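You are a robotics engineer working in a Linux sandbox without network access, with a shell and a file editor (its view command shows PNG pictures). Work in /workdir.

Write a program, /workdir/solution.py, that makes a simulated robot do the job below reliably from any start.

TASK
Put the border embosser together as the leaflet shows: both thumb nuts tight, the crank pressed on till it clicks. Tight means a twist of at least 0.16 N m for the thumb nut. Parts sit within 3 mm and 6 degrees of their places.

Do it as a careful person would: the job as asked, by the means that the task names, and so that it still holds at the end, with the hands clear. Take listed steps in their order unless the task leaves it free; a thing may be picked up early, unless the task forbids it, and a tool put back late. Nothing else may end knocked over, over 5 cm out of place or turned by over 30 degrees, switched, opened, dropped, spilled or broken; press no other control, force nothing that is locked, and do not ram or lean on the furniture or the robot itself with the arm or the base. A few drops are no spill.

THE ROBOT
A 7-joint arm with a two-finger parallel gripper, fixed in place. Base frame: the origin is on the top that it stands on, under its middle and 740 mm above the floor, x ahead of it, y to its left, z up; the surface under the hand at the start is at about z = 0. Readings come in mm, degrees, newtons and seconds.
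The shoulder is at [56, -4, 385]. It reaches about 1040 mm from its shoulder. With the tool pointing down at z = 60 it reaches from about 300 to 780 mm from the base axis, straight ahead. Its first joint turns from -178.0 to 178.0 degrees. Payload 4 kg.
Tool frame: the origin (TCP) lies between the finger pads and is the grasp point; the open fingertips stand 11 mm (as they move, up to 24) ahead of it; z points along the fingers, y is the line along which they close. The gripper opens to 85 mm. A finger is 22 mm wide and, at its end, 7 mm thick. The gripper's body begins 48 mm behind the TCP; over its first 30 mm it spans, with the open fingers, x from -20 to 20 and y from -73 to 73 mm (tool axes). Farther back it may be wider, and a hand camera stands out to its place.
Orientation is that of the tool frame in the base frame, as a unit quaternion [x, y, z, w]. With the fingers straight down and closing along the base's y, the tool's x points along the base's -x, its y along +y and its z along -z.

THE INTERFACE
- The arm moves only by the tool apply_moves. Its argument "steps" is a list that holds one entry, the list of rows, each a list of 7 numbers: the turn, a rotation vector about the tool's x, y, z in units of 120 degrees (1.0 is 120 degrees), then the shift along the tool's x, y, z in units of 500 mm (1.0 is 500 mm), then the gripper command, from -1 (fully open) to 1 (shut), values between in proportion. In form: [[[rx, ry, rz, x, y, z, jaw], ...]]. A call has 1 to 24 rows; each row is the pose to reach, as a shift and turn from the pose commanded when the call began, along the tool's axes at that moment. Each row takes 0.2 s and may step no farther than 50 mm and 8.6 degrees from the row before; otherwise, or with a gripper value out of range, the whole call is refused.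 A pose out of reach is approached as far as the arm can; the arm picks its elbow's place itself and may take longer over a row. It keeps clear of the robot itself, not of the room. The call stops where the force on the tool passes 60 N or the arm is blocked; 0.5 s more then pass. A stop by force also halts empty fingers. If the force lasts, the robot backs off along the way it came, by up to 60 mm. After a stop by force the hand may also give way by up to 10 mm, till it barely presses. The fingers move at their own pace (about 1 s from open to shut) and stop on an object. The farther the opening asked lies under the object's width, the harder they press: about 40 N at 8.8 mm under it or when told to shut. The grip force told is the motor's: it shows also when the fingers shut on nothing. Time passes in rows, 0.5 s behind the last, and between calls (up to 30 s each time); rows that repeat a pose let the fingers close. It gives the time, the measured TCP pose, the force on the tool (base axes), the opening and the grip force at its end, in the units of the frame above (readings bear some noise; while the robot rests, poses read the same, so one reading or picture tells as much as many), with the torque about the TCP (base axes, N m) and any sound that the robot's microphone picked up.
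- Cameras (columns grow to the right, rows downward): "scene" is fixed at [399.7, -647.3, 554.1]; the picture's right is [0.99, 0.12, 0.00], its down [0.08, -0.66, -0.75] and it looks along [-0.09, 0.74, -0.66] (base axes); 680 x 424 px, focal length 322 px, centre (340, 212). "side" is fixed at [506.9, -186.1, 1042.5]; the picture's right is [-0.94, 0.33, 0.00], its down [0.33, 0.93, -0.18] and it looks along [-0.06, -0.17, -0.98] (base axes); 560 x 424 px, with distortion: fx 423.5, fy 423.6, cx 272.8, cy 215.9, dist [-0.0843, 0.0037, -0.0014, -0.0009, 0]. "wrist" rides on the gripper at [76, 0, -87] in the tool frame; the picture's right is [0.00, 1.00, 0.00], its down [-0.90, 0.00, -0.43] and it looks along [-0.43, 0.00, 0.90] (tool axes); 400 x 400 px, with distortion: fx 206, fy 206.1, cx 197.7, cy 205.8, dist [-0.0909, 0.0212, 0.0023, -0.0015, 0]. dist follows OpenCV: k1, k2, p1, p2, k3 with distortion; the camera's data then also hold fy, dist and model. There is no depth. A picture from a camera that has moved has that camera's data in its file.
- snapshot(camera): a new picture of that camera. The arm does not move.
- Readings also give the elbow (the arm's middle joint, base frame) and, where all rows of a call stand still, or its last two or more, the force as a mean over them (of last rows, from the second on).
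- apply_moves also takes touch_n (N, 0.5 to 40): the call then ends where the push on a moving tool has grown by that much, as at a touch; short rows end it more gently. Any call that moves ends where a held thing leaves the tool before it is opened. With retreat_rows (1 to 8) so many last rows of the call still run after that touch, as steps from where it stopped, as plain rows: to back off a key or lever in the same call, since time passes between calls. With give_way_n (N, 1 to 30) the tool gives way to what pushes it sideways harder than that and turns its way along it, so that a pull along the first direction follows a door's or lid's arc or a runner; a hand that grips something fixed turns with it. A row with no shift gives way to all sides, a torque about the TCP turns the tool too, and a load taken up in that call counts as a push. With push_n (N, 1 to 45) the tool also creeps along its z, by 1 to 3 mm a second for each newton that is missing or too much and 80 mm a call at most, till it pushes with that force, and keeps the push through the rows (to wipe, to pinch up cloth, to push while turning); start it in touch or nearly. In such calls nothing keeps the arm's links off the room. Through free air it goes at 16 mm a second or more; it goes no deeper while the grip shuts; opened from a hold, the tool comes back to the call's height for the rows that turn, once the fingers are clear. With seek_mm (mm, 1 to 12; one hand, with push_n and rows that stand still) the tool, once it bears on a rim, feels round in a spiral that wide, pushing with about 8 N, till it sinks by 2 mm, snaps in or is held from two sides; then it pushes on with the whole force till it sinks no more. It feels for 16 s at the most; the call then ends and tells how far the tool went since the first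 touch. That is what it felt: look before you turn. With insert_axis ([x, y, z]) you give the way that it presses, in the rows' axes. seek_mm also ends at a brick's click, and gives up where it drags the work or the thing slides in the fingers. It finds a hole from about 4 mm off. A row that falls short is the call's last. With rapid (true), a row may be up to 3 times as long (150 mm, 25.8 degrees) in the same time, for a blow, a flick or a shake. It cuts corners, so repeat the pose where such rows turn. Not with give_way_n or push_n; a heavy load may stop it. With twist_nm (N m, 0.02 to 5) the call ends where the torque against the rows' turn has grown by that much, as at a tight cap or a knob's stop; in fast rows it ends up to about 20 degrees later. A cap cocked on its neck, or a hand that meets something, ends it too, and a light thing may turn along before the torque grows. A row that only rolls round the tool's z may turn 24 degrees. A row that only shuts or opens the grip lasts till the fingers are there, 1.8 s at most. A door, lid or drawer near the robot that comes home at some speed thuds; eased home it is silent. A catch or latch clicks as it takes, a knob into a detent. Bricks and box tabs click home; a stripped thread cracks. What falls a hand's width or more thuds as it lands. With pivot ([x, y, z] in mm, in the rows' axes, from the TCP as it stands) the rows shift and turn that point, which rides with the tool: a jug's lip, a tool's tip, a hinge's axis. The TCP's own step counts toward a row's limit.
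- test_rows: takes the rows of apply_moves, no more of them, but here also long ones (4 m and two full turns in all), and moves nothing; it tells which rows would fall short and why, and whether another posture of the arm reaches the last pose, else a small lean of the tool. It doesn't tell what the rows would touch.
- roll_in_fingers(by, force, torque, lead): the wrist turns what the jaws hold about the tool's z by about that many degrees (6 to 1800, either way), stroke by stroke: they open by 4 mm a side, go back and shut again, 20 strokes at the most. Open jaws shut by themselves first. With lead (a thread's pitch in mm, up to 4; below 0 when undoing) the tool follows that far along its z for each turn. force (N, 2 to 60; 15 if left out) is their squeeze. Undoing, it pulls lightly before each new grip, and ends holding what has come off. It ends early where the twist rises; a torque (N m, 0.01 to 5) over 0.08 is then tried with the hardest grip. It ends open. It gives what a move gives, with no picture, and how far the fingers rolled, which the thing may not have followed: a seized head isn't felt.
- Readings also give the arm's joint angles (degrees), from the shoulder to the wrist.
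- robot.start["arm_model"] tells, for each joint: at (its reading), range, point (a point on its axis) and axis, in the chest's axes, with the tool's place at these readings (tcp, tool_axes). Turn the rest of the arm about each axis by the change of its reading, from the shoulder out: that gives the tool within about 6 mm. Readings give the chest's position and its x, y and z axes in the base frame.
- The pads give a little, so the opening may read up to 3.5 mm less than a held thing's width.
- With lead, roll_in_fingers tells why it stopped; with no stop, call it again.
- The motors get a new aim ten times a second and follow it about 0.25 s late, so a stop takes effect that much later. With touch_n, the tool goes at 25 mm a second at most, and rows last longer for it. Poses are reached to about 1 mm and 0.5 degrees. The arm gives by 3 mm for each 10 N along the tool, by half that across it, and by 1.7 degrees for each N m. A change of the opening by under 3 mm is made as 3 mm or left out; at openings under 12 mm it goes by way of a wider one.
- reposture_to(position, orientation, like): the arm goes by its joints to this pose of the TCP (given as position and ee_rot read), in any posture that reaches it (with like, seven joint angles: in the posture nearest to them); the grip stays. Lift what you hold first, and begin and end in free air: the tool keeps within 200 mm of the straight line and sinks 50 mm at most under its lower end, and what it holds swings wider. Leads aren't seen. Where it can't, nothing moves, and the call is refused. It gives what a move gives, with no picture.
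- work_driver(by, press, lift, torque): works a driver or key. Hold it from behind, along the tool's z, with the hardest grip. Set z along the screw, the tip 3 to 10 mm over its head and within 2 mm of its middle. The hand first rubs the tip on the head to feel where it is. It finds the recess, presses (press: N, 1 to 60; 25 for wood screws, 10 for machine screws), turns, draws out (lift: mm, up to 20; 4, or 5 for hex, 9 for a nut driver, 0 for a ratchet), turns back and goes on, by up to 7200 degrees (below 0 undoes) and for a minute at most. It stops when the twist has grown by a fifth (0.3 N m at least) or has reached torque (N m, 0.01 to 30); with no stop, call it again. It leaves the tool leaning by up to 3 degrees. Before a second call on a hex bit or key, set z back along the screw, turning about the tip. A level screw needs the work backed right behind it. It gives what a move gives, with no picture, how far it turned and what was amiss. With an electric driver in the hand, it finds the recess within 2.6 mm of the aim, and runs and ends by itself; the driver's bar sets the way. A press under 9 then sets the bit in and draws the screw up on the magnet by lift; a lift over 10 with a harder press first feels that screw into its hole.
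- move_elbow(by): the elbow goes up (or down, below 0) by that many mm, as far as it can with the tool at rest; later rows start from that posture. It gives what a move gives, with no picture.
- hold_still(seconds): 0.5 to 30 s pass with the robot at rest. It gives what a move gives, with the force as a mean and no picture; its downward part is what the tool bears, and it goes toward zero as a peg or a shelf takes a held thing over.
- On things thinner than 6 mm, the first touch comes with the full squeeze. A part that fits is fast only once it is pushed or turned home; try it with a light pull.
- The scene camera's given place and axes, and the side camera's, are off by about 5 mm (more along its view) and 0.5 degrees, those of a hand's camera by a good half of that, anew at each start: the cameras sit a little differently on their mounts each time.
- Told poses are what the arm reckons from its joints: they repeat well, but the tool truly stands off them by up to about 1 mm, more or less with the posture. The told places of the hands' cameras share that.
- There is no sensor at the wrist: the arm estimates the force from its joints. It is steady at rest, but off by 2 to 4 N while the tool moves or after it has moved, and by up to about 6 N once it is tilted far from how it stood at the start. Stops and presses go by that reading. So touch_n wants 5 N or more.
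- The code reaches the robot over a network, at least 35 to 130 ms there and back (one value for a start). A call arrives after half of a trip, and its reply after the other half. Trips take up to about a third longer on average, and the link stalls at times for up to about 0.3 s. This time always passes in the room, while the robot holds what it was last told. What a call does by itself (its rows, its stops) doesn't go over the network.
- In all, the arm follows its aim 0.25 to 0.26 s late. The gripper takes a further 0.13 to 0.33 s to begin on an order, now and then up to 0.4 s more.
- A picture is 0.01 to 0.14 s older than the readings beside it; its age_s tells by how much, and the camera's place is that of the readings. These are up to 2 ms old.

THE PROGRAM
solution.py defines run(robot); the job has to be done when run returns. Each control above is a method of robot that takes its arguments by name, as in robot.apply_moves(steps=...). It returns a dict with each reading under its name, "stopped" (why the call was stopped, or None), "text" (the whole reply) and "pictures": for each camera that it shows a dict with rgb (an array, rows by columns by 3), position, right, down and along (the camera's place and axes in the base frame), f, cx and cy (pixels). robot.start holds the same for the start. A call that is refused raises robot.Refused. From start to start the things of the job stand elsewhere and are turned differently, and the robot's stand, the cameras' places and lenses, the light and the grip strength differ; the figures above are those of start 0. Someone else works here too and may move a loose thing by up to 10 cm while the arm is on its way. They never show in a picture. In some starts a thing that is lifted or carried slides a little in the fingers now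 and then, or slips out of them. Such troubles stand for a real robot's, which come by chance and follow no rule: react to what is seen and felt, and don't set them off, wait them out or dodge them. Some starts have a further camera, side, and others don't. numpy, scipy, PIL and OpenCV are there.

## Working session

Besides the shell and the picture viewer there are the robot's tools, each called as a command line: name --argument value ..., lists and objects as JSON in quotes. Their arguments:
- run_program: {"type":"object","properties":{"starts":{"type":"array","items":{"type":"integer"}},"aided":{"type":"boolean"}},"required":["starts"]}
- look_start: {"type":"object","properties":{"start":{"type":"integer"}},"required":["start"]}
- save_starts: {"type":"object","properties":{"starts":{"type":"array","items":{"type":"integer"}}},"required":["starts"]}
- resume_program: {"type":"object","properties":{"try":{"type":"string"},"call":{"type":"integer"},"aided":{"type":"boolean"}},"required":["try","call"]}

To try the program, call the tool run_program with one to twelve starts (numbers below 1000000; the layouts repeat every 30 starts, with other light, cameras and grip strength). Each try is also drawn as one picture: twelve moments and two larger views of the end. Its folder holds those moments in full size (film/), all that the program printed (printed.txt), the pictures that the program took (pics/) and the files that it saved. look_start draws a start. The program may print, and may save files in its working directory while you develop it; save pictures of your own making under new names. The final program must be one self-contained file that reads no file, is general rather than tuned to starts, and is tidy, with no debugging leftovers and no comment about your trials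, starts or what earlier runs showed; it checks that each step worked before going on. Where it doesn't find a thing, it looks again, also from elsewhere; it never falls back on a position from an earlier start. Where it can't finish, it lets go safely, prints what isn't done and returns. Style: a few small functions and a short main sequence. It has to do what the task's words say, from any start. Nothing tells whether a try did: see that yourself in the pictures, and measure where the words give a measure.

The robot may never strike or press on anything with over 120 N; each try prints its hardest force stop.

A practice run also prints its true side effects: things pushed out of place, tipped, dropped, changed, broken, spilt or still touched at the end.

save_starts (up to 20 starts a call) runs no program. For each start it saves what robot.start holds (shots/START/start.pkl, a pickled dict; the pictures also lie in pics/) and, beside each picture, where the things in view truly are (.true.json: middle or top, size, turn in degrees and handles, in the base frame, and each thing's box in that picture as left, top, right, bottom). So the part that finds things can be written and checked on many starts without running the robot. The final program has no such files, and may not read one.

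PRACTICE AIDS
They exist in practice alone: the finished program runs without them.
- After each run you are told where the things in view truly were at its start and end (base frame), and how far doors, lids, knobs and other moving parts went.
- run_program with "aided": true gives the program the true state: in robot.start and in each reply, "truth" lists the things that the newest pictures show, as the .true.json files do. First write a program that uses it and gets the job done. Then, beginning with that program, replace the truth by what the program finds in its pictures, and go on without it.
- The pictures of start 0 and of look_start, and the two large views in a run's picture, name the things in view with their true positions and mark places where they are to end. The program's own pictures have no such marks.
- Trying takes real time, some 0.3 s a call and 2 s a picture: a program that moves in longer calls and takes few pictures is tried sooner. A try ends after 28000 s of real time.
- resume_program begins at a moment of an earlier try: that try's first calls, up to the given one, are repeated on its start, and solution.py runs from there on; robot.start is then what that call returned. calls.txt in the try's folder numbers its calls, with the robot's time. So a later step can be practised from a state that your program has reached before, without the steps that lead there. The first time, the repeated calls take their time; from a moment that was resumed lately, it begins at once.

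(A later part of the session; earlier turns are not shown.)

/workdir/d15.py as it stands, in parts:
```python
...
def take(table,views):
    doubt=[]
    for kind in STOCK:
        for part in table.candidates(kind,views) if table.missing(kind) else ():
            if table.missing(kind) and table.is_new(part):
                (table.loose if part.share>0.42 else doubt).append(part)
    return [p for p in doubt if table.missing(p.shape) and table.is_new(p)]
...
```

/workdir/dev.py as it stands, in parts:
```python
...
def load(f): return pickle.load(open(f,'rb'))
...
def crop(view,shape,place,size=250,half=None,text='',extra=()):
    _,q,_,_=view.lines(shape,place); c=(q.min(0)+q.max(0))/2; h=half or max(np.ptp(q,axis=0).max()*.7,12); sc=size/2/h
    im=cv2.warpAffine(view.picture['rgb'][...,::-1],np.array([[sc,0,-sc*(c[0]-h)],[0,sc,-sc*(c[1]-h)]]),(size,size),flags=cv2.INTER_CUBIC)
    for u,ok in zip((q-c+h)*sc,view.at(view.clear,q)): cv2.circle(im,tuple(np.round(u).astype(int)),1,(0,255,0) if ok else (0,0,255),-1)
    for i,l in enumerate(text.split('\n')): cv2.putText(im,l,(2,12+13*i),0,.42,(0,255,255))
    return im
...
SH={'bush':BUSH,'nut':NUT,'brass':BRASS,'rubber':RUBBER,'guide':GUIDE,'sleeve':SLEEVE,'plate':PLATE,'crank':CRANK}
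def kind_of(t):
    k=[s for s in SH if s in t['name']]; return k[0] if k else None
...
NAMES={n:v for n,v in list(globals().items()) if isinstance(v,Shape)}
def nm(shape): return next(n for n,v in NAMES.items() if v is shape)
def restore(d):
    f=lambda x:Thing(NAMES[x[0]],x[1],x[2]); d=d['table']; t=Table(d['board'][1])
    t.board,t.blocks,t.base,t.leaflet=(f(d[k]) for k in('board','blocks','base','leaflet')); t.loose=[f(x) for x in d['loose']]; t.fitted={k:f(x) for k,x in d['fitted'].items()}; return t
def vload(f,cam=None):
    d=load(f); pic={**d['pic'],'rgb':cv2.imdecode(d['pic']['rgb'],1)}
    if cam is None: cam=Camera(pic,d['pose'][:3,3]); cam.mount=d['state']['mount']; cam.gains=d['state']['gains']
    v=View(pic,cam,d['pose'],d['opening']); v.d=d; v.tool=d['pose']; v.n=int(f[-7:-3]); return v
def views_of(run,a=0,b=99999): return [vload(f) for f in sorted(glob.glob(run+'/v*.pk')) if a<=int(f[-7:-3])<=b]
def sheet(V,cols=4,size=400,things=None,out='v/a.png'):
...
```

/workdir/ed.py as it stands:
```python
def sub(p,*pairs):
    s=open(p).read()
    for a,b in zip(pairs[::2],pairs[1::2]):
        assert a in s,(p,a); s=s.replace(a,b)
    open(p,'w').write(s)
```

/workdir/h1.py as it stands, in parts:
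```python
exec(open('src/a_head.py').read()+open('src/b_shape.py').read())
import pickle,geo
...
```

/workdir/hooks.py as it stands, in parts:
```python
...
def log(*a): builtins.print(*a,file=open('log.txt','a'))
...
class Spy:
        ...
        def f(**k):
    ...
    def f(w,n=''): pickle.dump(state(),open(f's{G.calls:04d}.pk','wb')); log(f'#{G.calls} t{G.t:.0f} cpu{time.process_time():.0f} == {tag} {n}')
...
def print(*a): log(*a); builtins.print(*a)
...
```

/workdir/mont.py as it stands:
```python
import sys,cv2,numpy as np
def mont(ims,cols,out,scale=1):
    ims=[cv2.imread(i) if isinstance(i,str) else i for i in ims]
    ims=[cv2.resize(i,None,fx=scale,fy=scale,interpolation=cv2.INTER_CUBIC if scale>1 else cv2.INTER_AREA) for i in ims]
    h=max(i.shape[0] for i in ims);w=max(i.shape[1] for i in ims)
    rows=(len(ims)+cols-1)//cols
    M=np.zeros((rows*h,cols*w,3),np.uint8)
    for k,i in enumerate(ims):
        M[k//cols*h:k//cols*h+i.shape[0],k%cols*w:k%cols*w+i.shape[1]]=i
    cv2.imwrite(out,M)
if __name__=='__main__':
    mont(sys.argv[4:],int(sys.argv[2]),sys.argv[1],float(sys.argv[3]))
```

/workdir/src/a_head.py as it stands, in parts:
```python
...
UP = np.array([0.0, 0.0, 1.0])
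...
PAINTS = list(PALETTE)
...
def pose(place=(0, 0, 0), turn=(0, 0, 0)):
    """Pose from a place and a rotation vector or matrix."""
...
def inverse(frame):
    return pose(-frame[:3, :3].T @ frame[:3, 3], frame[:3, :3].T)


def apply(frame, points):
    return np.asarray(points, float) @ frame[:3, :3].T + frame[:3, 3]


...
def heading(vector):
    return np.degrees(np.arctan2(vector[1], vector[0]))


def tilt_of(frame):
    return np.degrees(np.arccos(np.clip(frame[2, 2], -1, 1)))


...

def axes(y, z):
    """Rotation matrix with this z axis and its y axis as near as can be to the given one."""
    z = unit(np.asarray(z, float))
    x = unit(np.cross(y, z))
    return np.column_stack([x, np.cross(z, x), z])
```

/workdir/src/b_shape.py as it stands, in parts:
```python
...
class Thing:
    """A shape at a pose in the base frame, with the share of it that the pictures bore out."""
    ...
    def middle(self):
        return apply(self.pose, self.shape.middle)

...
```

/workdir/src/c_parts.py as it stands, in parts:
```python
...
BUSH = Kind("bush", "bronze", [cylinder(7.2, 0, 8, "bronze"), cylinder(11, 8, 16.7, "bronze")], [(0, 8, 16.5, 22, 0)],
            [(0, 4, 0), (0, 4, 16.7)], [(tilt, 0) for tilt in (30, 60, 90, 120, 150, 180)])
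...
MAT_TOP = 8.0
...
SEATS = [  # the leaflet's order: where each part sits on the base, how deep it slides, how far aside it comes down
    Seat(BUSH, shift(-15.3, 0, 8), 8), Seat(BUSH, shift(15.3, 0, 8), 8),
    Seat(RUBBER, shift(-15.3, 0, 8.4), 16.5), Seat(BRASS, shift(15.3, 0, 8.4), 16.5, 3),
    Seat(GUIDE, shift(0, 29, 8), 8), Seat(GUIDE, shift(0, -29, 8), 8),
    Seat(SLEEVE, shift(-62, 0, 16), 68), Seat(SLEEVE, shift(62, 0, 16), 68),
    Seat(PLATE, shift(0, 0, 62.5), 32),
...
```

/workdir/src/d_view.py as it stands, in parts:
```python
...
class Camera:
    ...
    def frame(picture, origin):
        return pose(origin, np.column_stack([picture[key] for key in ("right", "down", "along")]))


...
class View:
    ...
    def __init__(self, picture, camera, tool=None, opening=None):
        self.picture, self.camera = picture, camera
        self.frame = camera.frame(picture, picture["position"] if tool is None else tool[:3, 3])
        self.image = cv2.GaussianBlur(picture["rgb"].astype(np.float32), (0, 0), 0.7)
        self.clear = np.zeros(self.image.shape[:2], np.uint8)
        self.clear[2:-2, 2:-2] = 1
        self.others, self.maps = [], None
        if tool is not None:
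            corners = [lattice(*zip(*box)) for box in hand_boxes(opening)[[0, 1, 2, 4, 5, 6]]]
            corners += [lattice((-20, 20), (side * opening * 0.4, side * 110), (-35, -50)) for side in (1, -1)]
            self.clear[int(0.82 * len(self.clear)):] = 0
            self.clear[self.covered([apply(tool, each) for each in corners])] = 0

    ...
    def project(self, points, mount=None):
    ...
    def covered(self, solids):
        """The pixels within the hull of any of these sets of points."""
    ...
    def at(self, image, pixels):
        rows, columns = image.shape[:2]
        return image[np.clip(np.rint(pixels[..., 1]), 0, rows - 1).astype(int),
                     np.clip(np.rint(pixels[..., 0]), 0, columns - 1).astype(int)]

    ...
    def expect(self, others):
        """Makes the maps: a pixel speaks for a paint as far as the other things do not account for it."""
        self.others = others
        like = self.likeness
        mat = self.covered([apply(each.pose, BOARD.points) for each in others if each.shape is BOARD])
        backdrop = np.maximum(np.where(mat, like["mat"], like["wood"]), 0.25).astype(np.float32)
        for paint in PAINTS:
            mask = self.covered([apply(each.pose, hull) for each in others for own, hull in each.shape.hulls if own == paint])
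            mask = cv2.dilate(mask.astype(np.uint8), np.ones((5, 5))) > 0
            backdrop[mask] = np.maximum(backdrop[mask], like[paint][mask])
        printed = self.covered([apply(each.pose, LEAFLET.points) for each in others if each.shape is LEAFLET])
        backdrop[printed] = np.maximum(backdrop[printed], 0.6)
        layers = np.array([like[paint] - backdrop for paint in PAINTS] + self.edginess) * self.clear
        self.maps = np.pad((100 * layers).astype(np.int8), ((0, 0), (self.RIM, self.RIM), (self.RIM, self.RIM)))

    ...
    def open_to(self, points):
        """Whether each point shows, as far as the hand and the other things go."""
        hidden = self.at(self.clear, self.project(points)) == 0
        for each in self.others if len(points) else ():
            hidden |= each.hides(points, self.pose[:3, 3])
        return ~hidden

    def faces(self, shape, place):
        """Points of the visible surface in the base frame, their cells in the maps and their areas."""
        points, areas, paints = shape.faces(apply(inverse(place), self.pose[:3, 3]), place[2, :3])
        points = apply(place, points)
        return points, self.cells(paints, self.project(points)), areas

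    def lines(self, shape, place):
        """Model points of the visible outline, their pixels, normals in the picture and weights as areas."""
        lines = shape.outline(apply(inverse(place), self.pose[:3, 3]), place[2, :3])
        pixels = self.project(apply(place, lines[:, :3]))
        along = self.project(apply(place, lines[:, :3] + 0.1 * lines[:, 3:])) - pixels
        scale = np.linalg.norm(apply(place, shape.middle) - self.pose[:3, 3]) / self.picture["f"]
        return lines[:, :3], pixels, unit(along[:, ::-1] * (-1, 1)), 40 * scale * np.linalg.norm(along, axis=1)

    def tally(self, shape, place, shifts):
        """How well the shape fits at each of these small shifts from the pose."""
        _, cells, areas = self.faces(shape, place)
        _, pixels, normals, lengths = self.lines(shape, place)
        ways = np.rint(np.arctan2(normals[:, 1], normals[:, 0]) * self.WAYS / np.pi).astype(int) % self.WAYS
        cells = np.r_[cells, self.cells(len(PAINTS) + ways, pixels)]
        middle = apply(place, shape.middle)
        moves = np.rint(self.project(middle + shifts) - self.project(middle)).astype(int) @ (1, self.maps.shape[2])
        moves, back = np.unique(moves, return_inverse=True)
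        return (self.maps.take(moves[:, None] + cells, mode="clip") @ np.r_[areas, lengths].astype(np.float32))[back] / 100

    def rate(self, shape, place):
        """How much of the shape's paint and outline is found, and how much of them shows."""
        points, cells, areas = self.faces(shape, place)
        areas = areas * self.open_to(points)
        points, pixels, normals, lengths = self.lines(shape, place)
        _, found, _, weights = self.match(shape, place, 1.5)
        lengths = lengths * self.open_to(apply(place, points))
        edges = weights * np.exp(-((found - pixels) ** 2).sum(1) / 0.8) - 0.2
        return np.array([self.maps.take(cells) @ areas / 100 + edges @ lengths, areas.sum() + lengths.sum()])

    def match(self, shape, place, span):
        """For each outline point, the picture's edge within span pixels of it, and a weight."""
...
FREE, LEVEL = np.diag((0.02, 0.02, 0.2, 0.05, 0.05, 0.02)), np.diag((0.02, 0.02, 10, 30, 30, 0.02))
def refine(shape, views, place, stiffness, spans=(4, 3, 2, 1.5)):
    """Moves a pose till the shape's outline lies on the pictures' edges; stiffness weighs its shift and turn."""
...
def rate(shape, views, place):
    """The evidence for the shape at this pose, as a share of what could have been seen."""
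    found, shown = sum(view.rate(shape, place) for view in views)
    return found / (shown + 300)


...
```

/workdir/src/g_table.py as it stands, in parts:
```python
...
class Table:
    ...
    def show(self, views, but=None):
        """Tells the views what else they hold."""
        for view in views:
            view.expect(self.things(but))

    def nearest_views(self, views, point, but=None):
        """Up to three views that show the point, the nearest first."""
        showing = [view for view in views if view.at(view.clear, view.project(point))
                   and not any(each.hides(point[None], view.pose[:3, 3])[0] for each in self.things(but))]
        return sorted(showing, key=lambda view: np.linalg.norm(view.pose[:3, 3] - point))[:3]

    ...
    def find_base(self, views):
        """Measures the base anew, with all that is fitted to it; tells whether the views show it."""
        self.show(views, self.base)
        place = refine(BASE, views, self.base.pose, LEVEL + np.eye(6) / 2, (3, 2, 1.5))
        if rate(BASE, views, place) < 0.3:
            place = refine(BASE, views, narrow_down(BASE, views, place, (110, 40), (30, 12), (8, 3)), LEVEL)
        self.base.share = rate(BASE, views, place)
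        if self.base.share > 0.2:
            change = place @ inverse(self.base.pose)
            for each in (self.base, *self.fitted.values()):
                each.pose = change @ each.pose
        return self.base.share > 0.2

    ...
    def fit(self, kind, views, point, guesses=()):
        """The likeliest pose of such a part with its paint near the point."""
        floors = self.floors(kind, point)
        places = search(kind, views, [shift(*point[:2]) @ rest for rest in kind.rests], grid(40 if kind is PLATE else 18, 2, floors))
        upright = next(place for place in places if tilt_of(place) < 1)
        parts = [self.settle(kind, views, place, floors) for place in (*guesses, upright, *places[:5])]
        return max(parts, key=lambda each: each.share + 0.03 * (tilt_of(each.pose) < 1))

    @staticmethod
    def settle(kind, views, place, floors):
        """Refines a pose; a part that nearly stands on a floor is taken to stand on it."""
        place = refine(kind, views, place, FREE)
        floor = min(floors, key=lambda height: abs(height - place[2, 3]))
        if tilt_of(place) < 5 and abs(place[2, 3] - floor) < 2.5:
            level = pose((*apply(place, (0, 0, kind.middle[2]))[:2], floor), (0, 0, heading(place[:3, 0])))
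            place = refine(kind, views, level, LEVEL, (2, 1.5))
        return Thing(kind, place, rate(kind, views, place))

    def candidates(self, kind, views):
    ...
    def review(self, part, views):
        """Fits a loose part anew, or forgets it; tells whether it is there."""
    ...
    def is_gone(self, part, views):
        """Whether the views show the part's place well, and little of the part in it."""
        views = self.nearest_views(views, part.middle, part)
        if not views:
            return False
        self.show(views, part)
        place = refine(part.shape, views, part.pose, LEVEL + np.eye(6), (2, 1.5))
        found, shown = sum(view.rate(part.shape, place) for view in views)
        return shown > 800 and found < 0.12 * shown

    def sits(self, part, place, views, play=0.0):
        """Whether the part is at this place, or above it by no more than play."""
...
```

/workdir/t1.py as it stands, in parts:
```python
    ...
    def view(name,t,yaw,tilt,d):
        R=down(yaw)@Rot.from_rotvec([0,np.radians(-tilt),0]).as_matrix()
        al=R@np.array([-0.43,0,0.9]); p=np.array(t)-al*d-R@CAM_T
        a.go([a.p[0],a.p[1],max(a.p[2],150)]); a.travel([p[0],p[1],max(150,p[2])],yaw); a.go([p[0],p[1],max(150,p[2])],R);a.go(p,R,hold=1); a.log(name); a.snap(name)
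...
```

```bash
cd /workdir && cut -c1-130 runs/015_start52/log.txt | tail -38; grep -n "stroke" runs/018_start22/log.txt | head -14; cat > d18.py <<'E'
from dev import *
V=views_of('runs/018_start0',80,87)+views_of('runs/018_start0',113,120)+views_of('runs/018_start0',423,430)
st=restore(load('runs/018_start0/s0079.pk')); ims=[]
for k in (0,2):
    vs=V[k:k+2]; p=min((p for p in st.loose if p.shape is BUSH),key=lambda p:np.linalg.norm(p.middle-vs[0].tool[:3,3]-vs[1].tool[:3,3]+vs[0].tool[:3,3]/2+vs[1].tool[:3,3]/2+100*UP))
    st.review(p,vs); lv=refine(BUSH,vs,pose((*p.middle[:2],8)),LEVEL); print(p.share,rate(BUSH,vs,lv))
    ims+=[crop(v,BUSH,P,380) for v in vs for P in (p.pose,lv)]
sheet(V[4:],4,380); cv2.imwrite('v/a.png',np.vstack([np.hstack(ims[:4]),np.hstack(ims[4:]),cv2.imread('v/a.png')]))
E
python3 d18.py
```

```text
grip 22 21.6 [0.03, -0.34, 0.16] [([507.0, -40.0, 85.0], 117.0), ([463.0, 4.0, 50.0], 135.0)]
   roll -70.2 0.22 [0.8, 0.3, 0.9] None [] 
   roll -59.9 0.17 [0.6, -0.6, -1.2] None [] [([507.0, -40.0, 85.0], 115.0), ([463.0, 4.0, 50.0], 135.0)]
   roll -50.2 0.27 [0.6, 1.9, 1.1] None [] 
   roll -40.2 0.25 [-3.4, 0.5, 0.0] None [] [([507.0, -40.0, 85.0], 115.0), ([463.0, 4.0, 50.0], 135.0)]
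   roll -30.3 0.27 [-1.0, 2.5, -0.9] None [] 
   roll -19.7 0.13 [-1.6, 2.3, 1.0] None [] [([507.0, -40.0, 85.0], 114.0), ([463.0, 4.0, 50.0], 135.0)]
   roll -10.2 0.07 [-0.4, 2.2, 3.2] None [] 
   roll -0.2 0.19 [-0.6, 1.1, 2.8] None [] [([507.0, -40.0, 85.0], 114.0), ([463.0, 4.0, 50.0], 135.0)]
   roll 10.1 0.19 [-0.2, 0.7, 0.4] None [] 
   roll 20.1 0.1 [-3.1, 0.2, 1.8] None [] [([507.0, -40.0, 85.0], 113.0), ([463.0, 4.0, 50.0], 135.0)]
   roll 29.6 0.19 [0.0, -1.2, -0.1] None [] 
   roll 40.0 0.32 [-0.1, 1.3, 0.7] None [] [([507.0, -40.0, 85.0], 113.0), ([463.0, 4.0, 50.0], 135.0)]
   roll 49.7 0.18 [-0.4, 3.0, 0.0] None [] 
   roll 59.9 0.32 [1.3, 1.6, -0.6] None [] [([507.0, -40.0, 85.0], 112.0), ([463.0, 4.0, 50.0], 135.0)]
   roll 70.4 0.46 [1.1, 1.3, 1.2] None [] 
   roll 79.9 0.49 [-0.3, 1.4, 0.0] None [] [([507.0, -40.0, 85.0], 112.0), ([463.0, 4.0, 50.0], 135.0)]
open t 859.3 pos [506.7, -41.3, 105.0] F [-0.9, 0.9, 0.2] M [-0.37, -0.05, 0.29] op 37.4 0.1 None None
[([507.0, -40.0, 85.0], 112.0), ([463.0, 4.0, 50.0], 135.0)]
grip 19 30.1 [-0.2, -0.04, 0.33] [([507.0, -40.0, 85.0], 112.0), ([463.0, 4.0, 50.0], 135.0)]
   roll -70.0 0.39 [-1.1, 0.8, 3.5] None [] 
   roll -60.0 0.35 [-1.3, 1.6, 2.5] None [] [([507.0, -40.0, 85.0], 108.0), ([463.0, 4.0, 50.0], 135.0)]
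   roll -50.2 0.32 [-0.7, 0.8, 5.0] None [] 
   roll -40.4 0.46 [-1.3, 0.2, 2.1] None [] [([507.0, -40.0, 85.0], 107.0), ([463.0, 4.0, 50.0], 135.0)]
   roll -30.0 0.15 [0.7, 0.0, 0.3] None [] 
   roll -20.0 0.15 [0.3, -0.2, 0.9] None [] [([507.0, -40.0, 85.0], 104.0), ([463.0, 4.0, 50.0], 135.0)]
   roll -10.0 0.32 [-0.2, -0.2, -0.5] None [] 
   roll -0.4 0.46 [-1.4, 1.6, -4.1] None [] [([507.0, -40.0, 85.0], 104.0), ([463.0, 4.0, 50.0], 135.0)]
   roll 9.6 0.52 [-0.8, -0.2, -1.9] None [] 
   roll 20.4 0.26 [0.5, -1.6, -0.1] None [] [([507.0, -40.0, 85.0], 103.0), ([463.0, 4.0, 50.0], 135.0)]
   roll 29.7 0.39 [0.1, 2.9, 3.2] None [] 
   roll 39.7 0.43 [-1.9, 0.5, 4.3] None [] [([507.0, -40.0, 85.0], 102.0), ([463.0, 4.0, 50.0], 135.0)]
   roll 49.8 0.63 [-2.3, -1.7, 4.8] None [] 
   roll 59.9 0.7 [-1.0, 0.1, 5.2] None [] [([507.0, -40.0, 85.0], 102.0), ([463.0, 4.0, 50.0], 135.0)]
   roll 69.6 0.51 [-1.0, 0.5, 5.3] None [] 
   roll 80.0 0.38 [-0.5, -2.1, 4.0] None [] [([507.0, -40.0, 85.0], 101.0), ([463.0, 4.0, 50.0], 135.0)]
open t 900.0 pos [506.8, -39.3, 103.1] F [-0.9, 0.3, -0.3] M [-0.1, -0.22, 0.02] op 37.4 0.1 None None
[([507.0, -40.0, 85.0], 101.0), ([463.0, 4.0, 50.0], 135.0)]
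108:  #523 stroke twist 0.02 roll -130
109:  #528 stroke twist -0.05 roll -130
110:  #533 stroke twist -0.12 roll -130
111:  #538 stroke twist -0.04 roll -130
112:  #543 stroke twist -0.08 roll -130
113:  #548 stroke twist 0.04 roll -130
114:  #553 stroke twist -0.03 roll -130
115:  #558 stroke twist 0.01 roll -130
116:  #563 stroke twist 0.15 roll -130
118:  #568 stroke twist 0.05 roll 114
120:  #573 stroke twist -0.05 roll 85
122:  #578 stroke twist -0.15 roll 97
123:  #583 stroke twist 0.16 roll -129
125:  #588 stroke twist -0.09 roll 78
0.44730218317797443 0.4271683496186326
0.44575218428514707 0.41400223443356904
```

View /workdir/v/a.png

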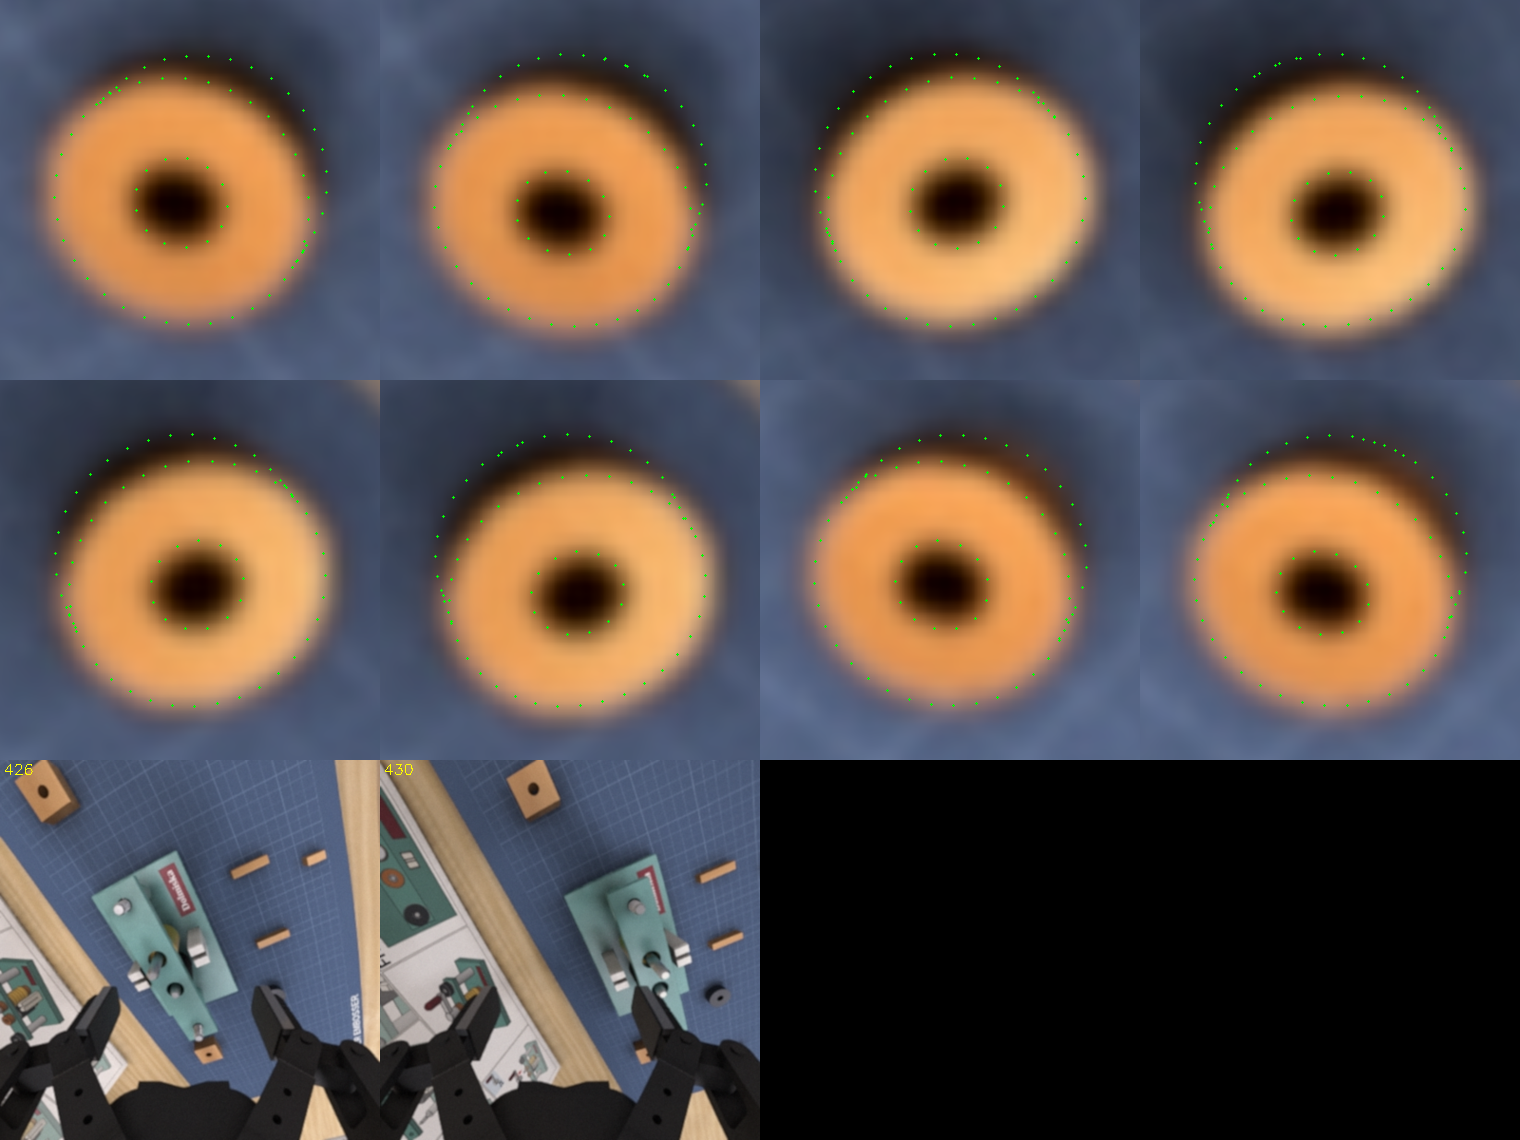

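```bash
cd /workdir && python3 - <<'E'
from ed import sub
sub('src/d_view.py',
'''        backdrop = np.maximum(np.where(mat, like["mat"], like["wood"]), 0.25).astype(np.float32)
        for paint in PAINTS:
            mask = self.covered([apply(each.pose, hull) for each in others for own, hull in each.shape.hulls if own == paint])
            mask = cv2.dilate(mask.astype(np.uint8), np.ones((5, 5))) > 0
            backdrop[mask] = np.maximum(backdrop[mask], like[paint][mask])
''','''        backdrop = np.maximum(np.where(mat, like["mat"], like["wood"]), 0.25).astype(np.float32)
        self.taken = np.zeros((*mat.shape, len(PAINTS)), bool)
        for k, paint in enumerate(PAINTS):
            mask = self.covered([apply(each.pose, hull) for each in others for own, hull in each.shape.hulls if own == paint])
            mask = self.taken[..., k] = cv2.dilate(mask.astype(np.uint8), np.ones((5, 5))) > 0
            backdrop[mask] = np.maximum(backdrop[mask], like[paint][mask])
''','self.others, self.maps = [], None','self.others, self.maps, self.taken = [], None, None',
'''        """Points of the visible surface in the base frame, their cells in the maps and their areas."""''','''        """Points of the visible surface in the base frame, their paints, cells in the maps and areas."""''',
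'return points, self.cells(paints, self.project(points)), areas','return points, paints, self.cells(paints, self.project(points)), areas',
'_, cells, areas = self.faces(shape, place)','_, _, cells, areas = self.faces(shape, place)',
'''        """How much of the shape's paint and outline is found, and how much of them shows."""
        points, cells, areas = self.faces(shape, place)
        areas = areas * self.open_to(points)
        points, pixels, normals, lengths = self.lines(shape, place)
        _, found, _, weights = self.match(shape, place, 1.5)
        lengths = lengths * self.open_to(apply(place, points))
        edges = weights * np.exp(-((found - pixels) ** 2).sum(1) / 0.8) - 0.2
        return np.array([self.maps.take(cells) @ areas / 100 + edges @ lengths, areas.sum() + lengths.sum()])
''','''        """How much of the shape's paint and outline is found, how much of them shows and how much is hidden."""
        patches, paints, cells, areas = self.faces(shape, place)
        telling = ~self.at(self.taken, self.project(patches))[np.arange(len(paints)), paints]
        points, pixels, _, lengths = self.lines(shape, place)
        _, found, _, weights = self.match(shape, place, 1.5)
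        scores = np.r_[self.maps.take(cells) / 100, weights * np.exp(-((found - pixels) ** 2).sum(1) / 0.8) - 0.2]
        shows = self.open_to(np.vstack([patches, apply(place, points)]))
        sizes = np.r_[areas * (0.3 + 0.7 * telling), lengths]
        return np.array([scores @ (sizes * shows), sizes @ shows, sizes @ ~shows])
''','''    found, shown = sum(view.rate(shape, place) for view in views)
    return found / (shown + 300)''','''    found, shown, hidden = sum(view.rate(shape, place) for view in views)
    return found / (shown + 0.15 * hidden + 300)''')
sub('src/g_table.py','found, shown = sum','found, shown, _ = sum',
'''            change = place @ inverse(self.base.pose)
            for each in (self.base, *self.fitted.values()):
                each.pose = change @ each.pose
''','''            self.base.pose = levelled(place, MAT_TOP)
            for number, part in self.fitted.items():
                part.pose = self.base.pose @ SEATS[number].place
''',
'''        parts = [self.settle(kind, views, place, floors) for place in (*guesses, upright, *places[:5])]
        return max(parts, key=lambda each: each.share + 0.03 * (tilt_of(each.pose) < 1))

    @staticmethod
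    def settle(kind, views, place, floors):
        """Refines a pose; a part that nearly stands on a floor is taken to stand on it."""
        place = refine(kind, views, place, FREE)
        floor = min(floors, key=lambda height: abs(height - place[2, 3]))
        if tilt_of(place) < 5 and abs(place[2, 3] - floor) < 2.5:
            level = pose((*apply(place, (0, 0, kind.middle[2]))[:2], floor), (0, 0, heading(place[:3, 0])))
            place = refine(kind, views, level, LEVEL, (2, 1.5))
        return Thing(kind, place, rate(kind, views, place))
''','''        fits = [refine(kind, views, place, FREE) for place in (*guesses, *places[:5])]
        standing = [upright] + [levelled(place, min(floors, key=lambda height: abs(height - place[2, 3])))
                                for place in fits if tilt_of(place) < 12][:2]
        fits += [refine(kind, views, place, LEVEL) for place in standing]
        parts = [Thing(kind, place, rate(kind, views, place)) for place in fits]
        return max(parts, key=lambda each: each.share + 0.06 * (tilt_of(each.pose) < 0.7))
''')
sub('src/a_head.py','def axes(y, z)','''def levelled(frame, height):
    return pose((*frame[:2, 3], height), (0, 0, heading(frame[:3, 0])))


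def axes(y, z)''')
E
cat > d19.py <<'E'
# replay reviews / sits from a run's logs with the present code
from dev import *
import re
for run in sys.argv[1:]:
  files=sorted(glob.glob(run+'/v*.pk')); idx={int(f[-7:-3]):k for k,f in enumerate(files)}; o=[]
  for l in open(run+'/log.txt'):
    m=re.match(r'\s+#(\d+) (review (\w+) \[([^\]]*)\] t(\d+) s(\S+)|sits \w+ \[[^\]]*\] s(\S+))',l)
    if not m or int(m[1])>int(os.environ.get('TO',9999)): continue
    k=idx[int(m[1])]; V=[vload(f) for f in files[k-1:k+1]]; W=restore(V[1].d['state']); T=V[0].d['truth']+V[1].d['truth']
    if m[3]:
        K=NAMES[m[3]]; c=apply(W.base.pose,np.array(m[4].split(),float)); P=[p for p in W.loose if p.shape is K]
        if not P: continue
        p=min(P,key=lambda p:np.linalg.norm(p.middle-c)); W.review(p,V); s=f"{m[1]} {m[3]} t{m[5]}>{tilt_of(p.pose):.0f} {m[6]}>{p.share:.2f}"
        t=[t for t in T if kind_of(t) and SH[kind_of(t)] is K]
        if t: t=min(t,key=lambda t:np.linalg.norm(t['centre']-p.middle)); s+=f" e{np.linalg.norm(t['centre']-p.middle):.1f} T{t['tilt']}"
        o.append(s)
    else:
        n=len(W.fitted); 
        P=[p for p in W.loose if p.shape is SEATS[n].kind]; p=min(P,key=lambda p:np.linalg.norm(p.middle-W.base.middle))
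        W.find_base(V); r=W.sits(p,W.base.pose@SEATS[n].place,V,SEATS[n].play); g=[]
        for q in W.fitted.values():
            vs=W.nearest_views(V,q.middle,q)
            if vs: W.show(vs,q); f,s,h=sum(v.rate(q.shape,refine(q.shape,vs,q.pose,LEVEL+np.eye(6),(2,1.5))) for v in vs); g+=[f"{nm(q.shape)[:2]}{f/s:.2f}"]*int(s>800)
        o.append(f"{m[1]} SITS {nm(p.shape)} {r} {m[7]}>{p.share:.2f} ({' '.join(g)})")
  print(run,' | '.join(o))
E
export OMP_NUM_THREADS=1; (TO=440 python3 d19.py runs/018_start0 > l0 2>&1 &  TO=520 python3 d19.py runs/018_start22 > l1 2>&1; wait); cat l0 l1
```

```text
runs/018_start0 71 NUT t9>0 0.38>0.38 e0.6 T0 | 79 PLATE t0>0 0.62>0.61 e1.5 T0 | 79 NUT t0>0 0.42>0.42 e0.8 T0 | 87 BUSH t11>0 0.45>0.43 e1.1 T0 | 112 SITS BUSH True 0.48>0.48 () | 120 PLATE t0>0 0.61>0.59 e0.6 T0 | 120 BUSH t8>0 0.45>0.42 e0.8 T0 | 145 SITS BUSH True 0.46>0.46 (BU0.51) | 153 RUBBER t0>0 0.54>0.54 e0.7 T0 | 178 SITS RUBBER True 0.45>0.46 (BU0.59) | 186 GUIDE t0>1 0.50>0.49 e1.9 T0 | 186 BRASS t0>0 0.43>0.43 e0.6 T0 | 210 SITS BRASS True 0.35>0.35 (RU0.46) | 218 GUIDE t0>0 0.51>0.56 e2.2 T0 | 243 SITS GUIDE True 0.38>0.38 (RU0.45 BR0.45) | 251 GUIDE t0>0 0.44>0.45 e1.3 T0 | 276 SITS GUIDE True 0.45>0.44 (RU0.47 BR0.47) | 284 SLEEVE t0>0 0.43>0.43 e0.9 T0 | 309 SITS SLEEVE True 0.34>0.38 (RU0.49 BR0.49 GU0.40 GU0.55) | 317 CRANK t92>92 0.55>0.55 e1.8 T90 | 317 SLEEVE t0>0 0.40>0.40 e0.7 T0 | 342 SITS SLEEVE True 0.34>0.37 (RU0.43 BR0.35 GU0.37 GU0.38) | 350 PLATE t0>0 0.59>0.59 e0.7 T0 | 374 SITS PLATE True 0.20>0.31 (GU0.49) | 382 PLATE t0>0 0.19>0.31 e0.9 T0 | 430 PLATE t4>4 0.63>0.43 e64.4 T0 | 438 PLATE t5>5 0.36>0.38 e64.3 T0
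runs/018_start22 71 GUIDE t106>106 -0.16>-0.16 e397.6 T0 | 79 BUSH t6>0 0.47>0.46 e0.4 T0 | 87 BUSH t0>0 0.46>0.47 e0.4 T0 | 95 BUSH t0>0 0.46>0.46 e0.4 T0 | 95 GUIDE t0>1 0.47>0.49 e1.0 T0 | 103 GUIDE t0>0 0.49>0.50 e0.8 T0 | 111 NUT t0>0 0.36>0.36 e0.0 T0 | 119 BRASS t0>0 0.45>0.46 e0.4 T0 | 127 PLATE t0>0 0.59>0.58 e0.8 T0 | 127 CRANK t92>92 0.51>0.51 e1.0 T90 | 127 NUT t0>0 0.42>0.42 e0.4 T0 | 135 BUSH t0>0 0.48>0.48 e0.4 T0 | 135 BUSH t6>0 0.46>0.44 e0.5 T0 | 159 SITS BUSH True 0.48>0.48 () | 167 BUSH t7>0 0.43>0.40 e0.4 T0 | 192 SITS BUSH True 0.50>0.50 (BU0.55) | 200 RUBBER t0>0 0.53>0.53 e0.2 T0 | 224 SITS RUBBER True 0.45>0.44 (BU0.52) | 232 BRASS t0>0 0.44>0.45 e0.4 T0 | 256 SITS BRASS True 0.37>0.36 (RU0.41) | 264 GUIDE t0>1 0.49>0.50 e0.9 T0 | 288 SITS GUIDE True 0.35>0.34 (RU0.41 BR0.40) | 296 BUSH t15>0 0.45>0.45 e0.4 T0 | 296 GUIDE t0>0 0.44>0.47 e1.2 T0 | 320 SITS GUIDE True 0.33>0.32 (RU0.48 BR0.42) | 328 SLEEVE t0>0 0.50>0.50 e0.8 T0 | 352 SITS SLEEVE True 0.34>0.38 (RU0.48 BR0.49 GU0.41) | 360 SLEEVE t0>1 0.47>0.47 e0.7 T0 | 384 SITS SLEEVE True 0.35>0.39 (RU0.43 BR0.38 GU0.34 GU0.40) | 392 PLATE t0>0 0.56>0.56 e0.3 T0 | 417 SITS PLATE True 0.25>0.39 (GU0.39 GU0.49) | 425 BUSH t6>0 0.46>0.45 e0.5 T0 | 450 SITS BUSH True 0.44>0.48 (GU0.41 GU0.49 PL0.46) | 458 BUSH t6>0 0.45>0.35 e4.2 T0 | 483 SITS BUSH True 0.46>0.46 (GU0.55 GU0.36 PL0.25) | 491 CRANK t93>93 0.48>0.48 e0.8 T90 | 491 NUT t0>0 0.47>0.47 e0.3 T0 | 515 SITS NUT True 0.36>0.40 (GU0.40 GU0.47)
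```

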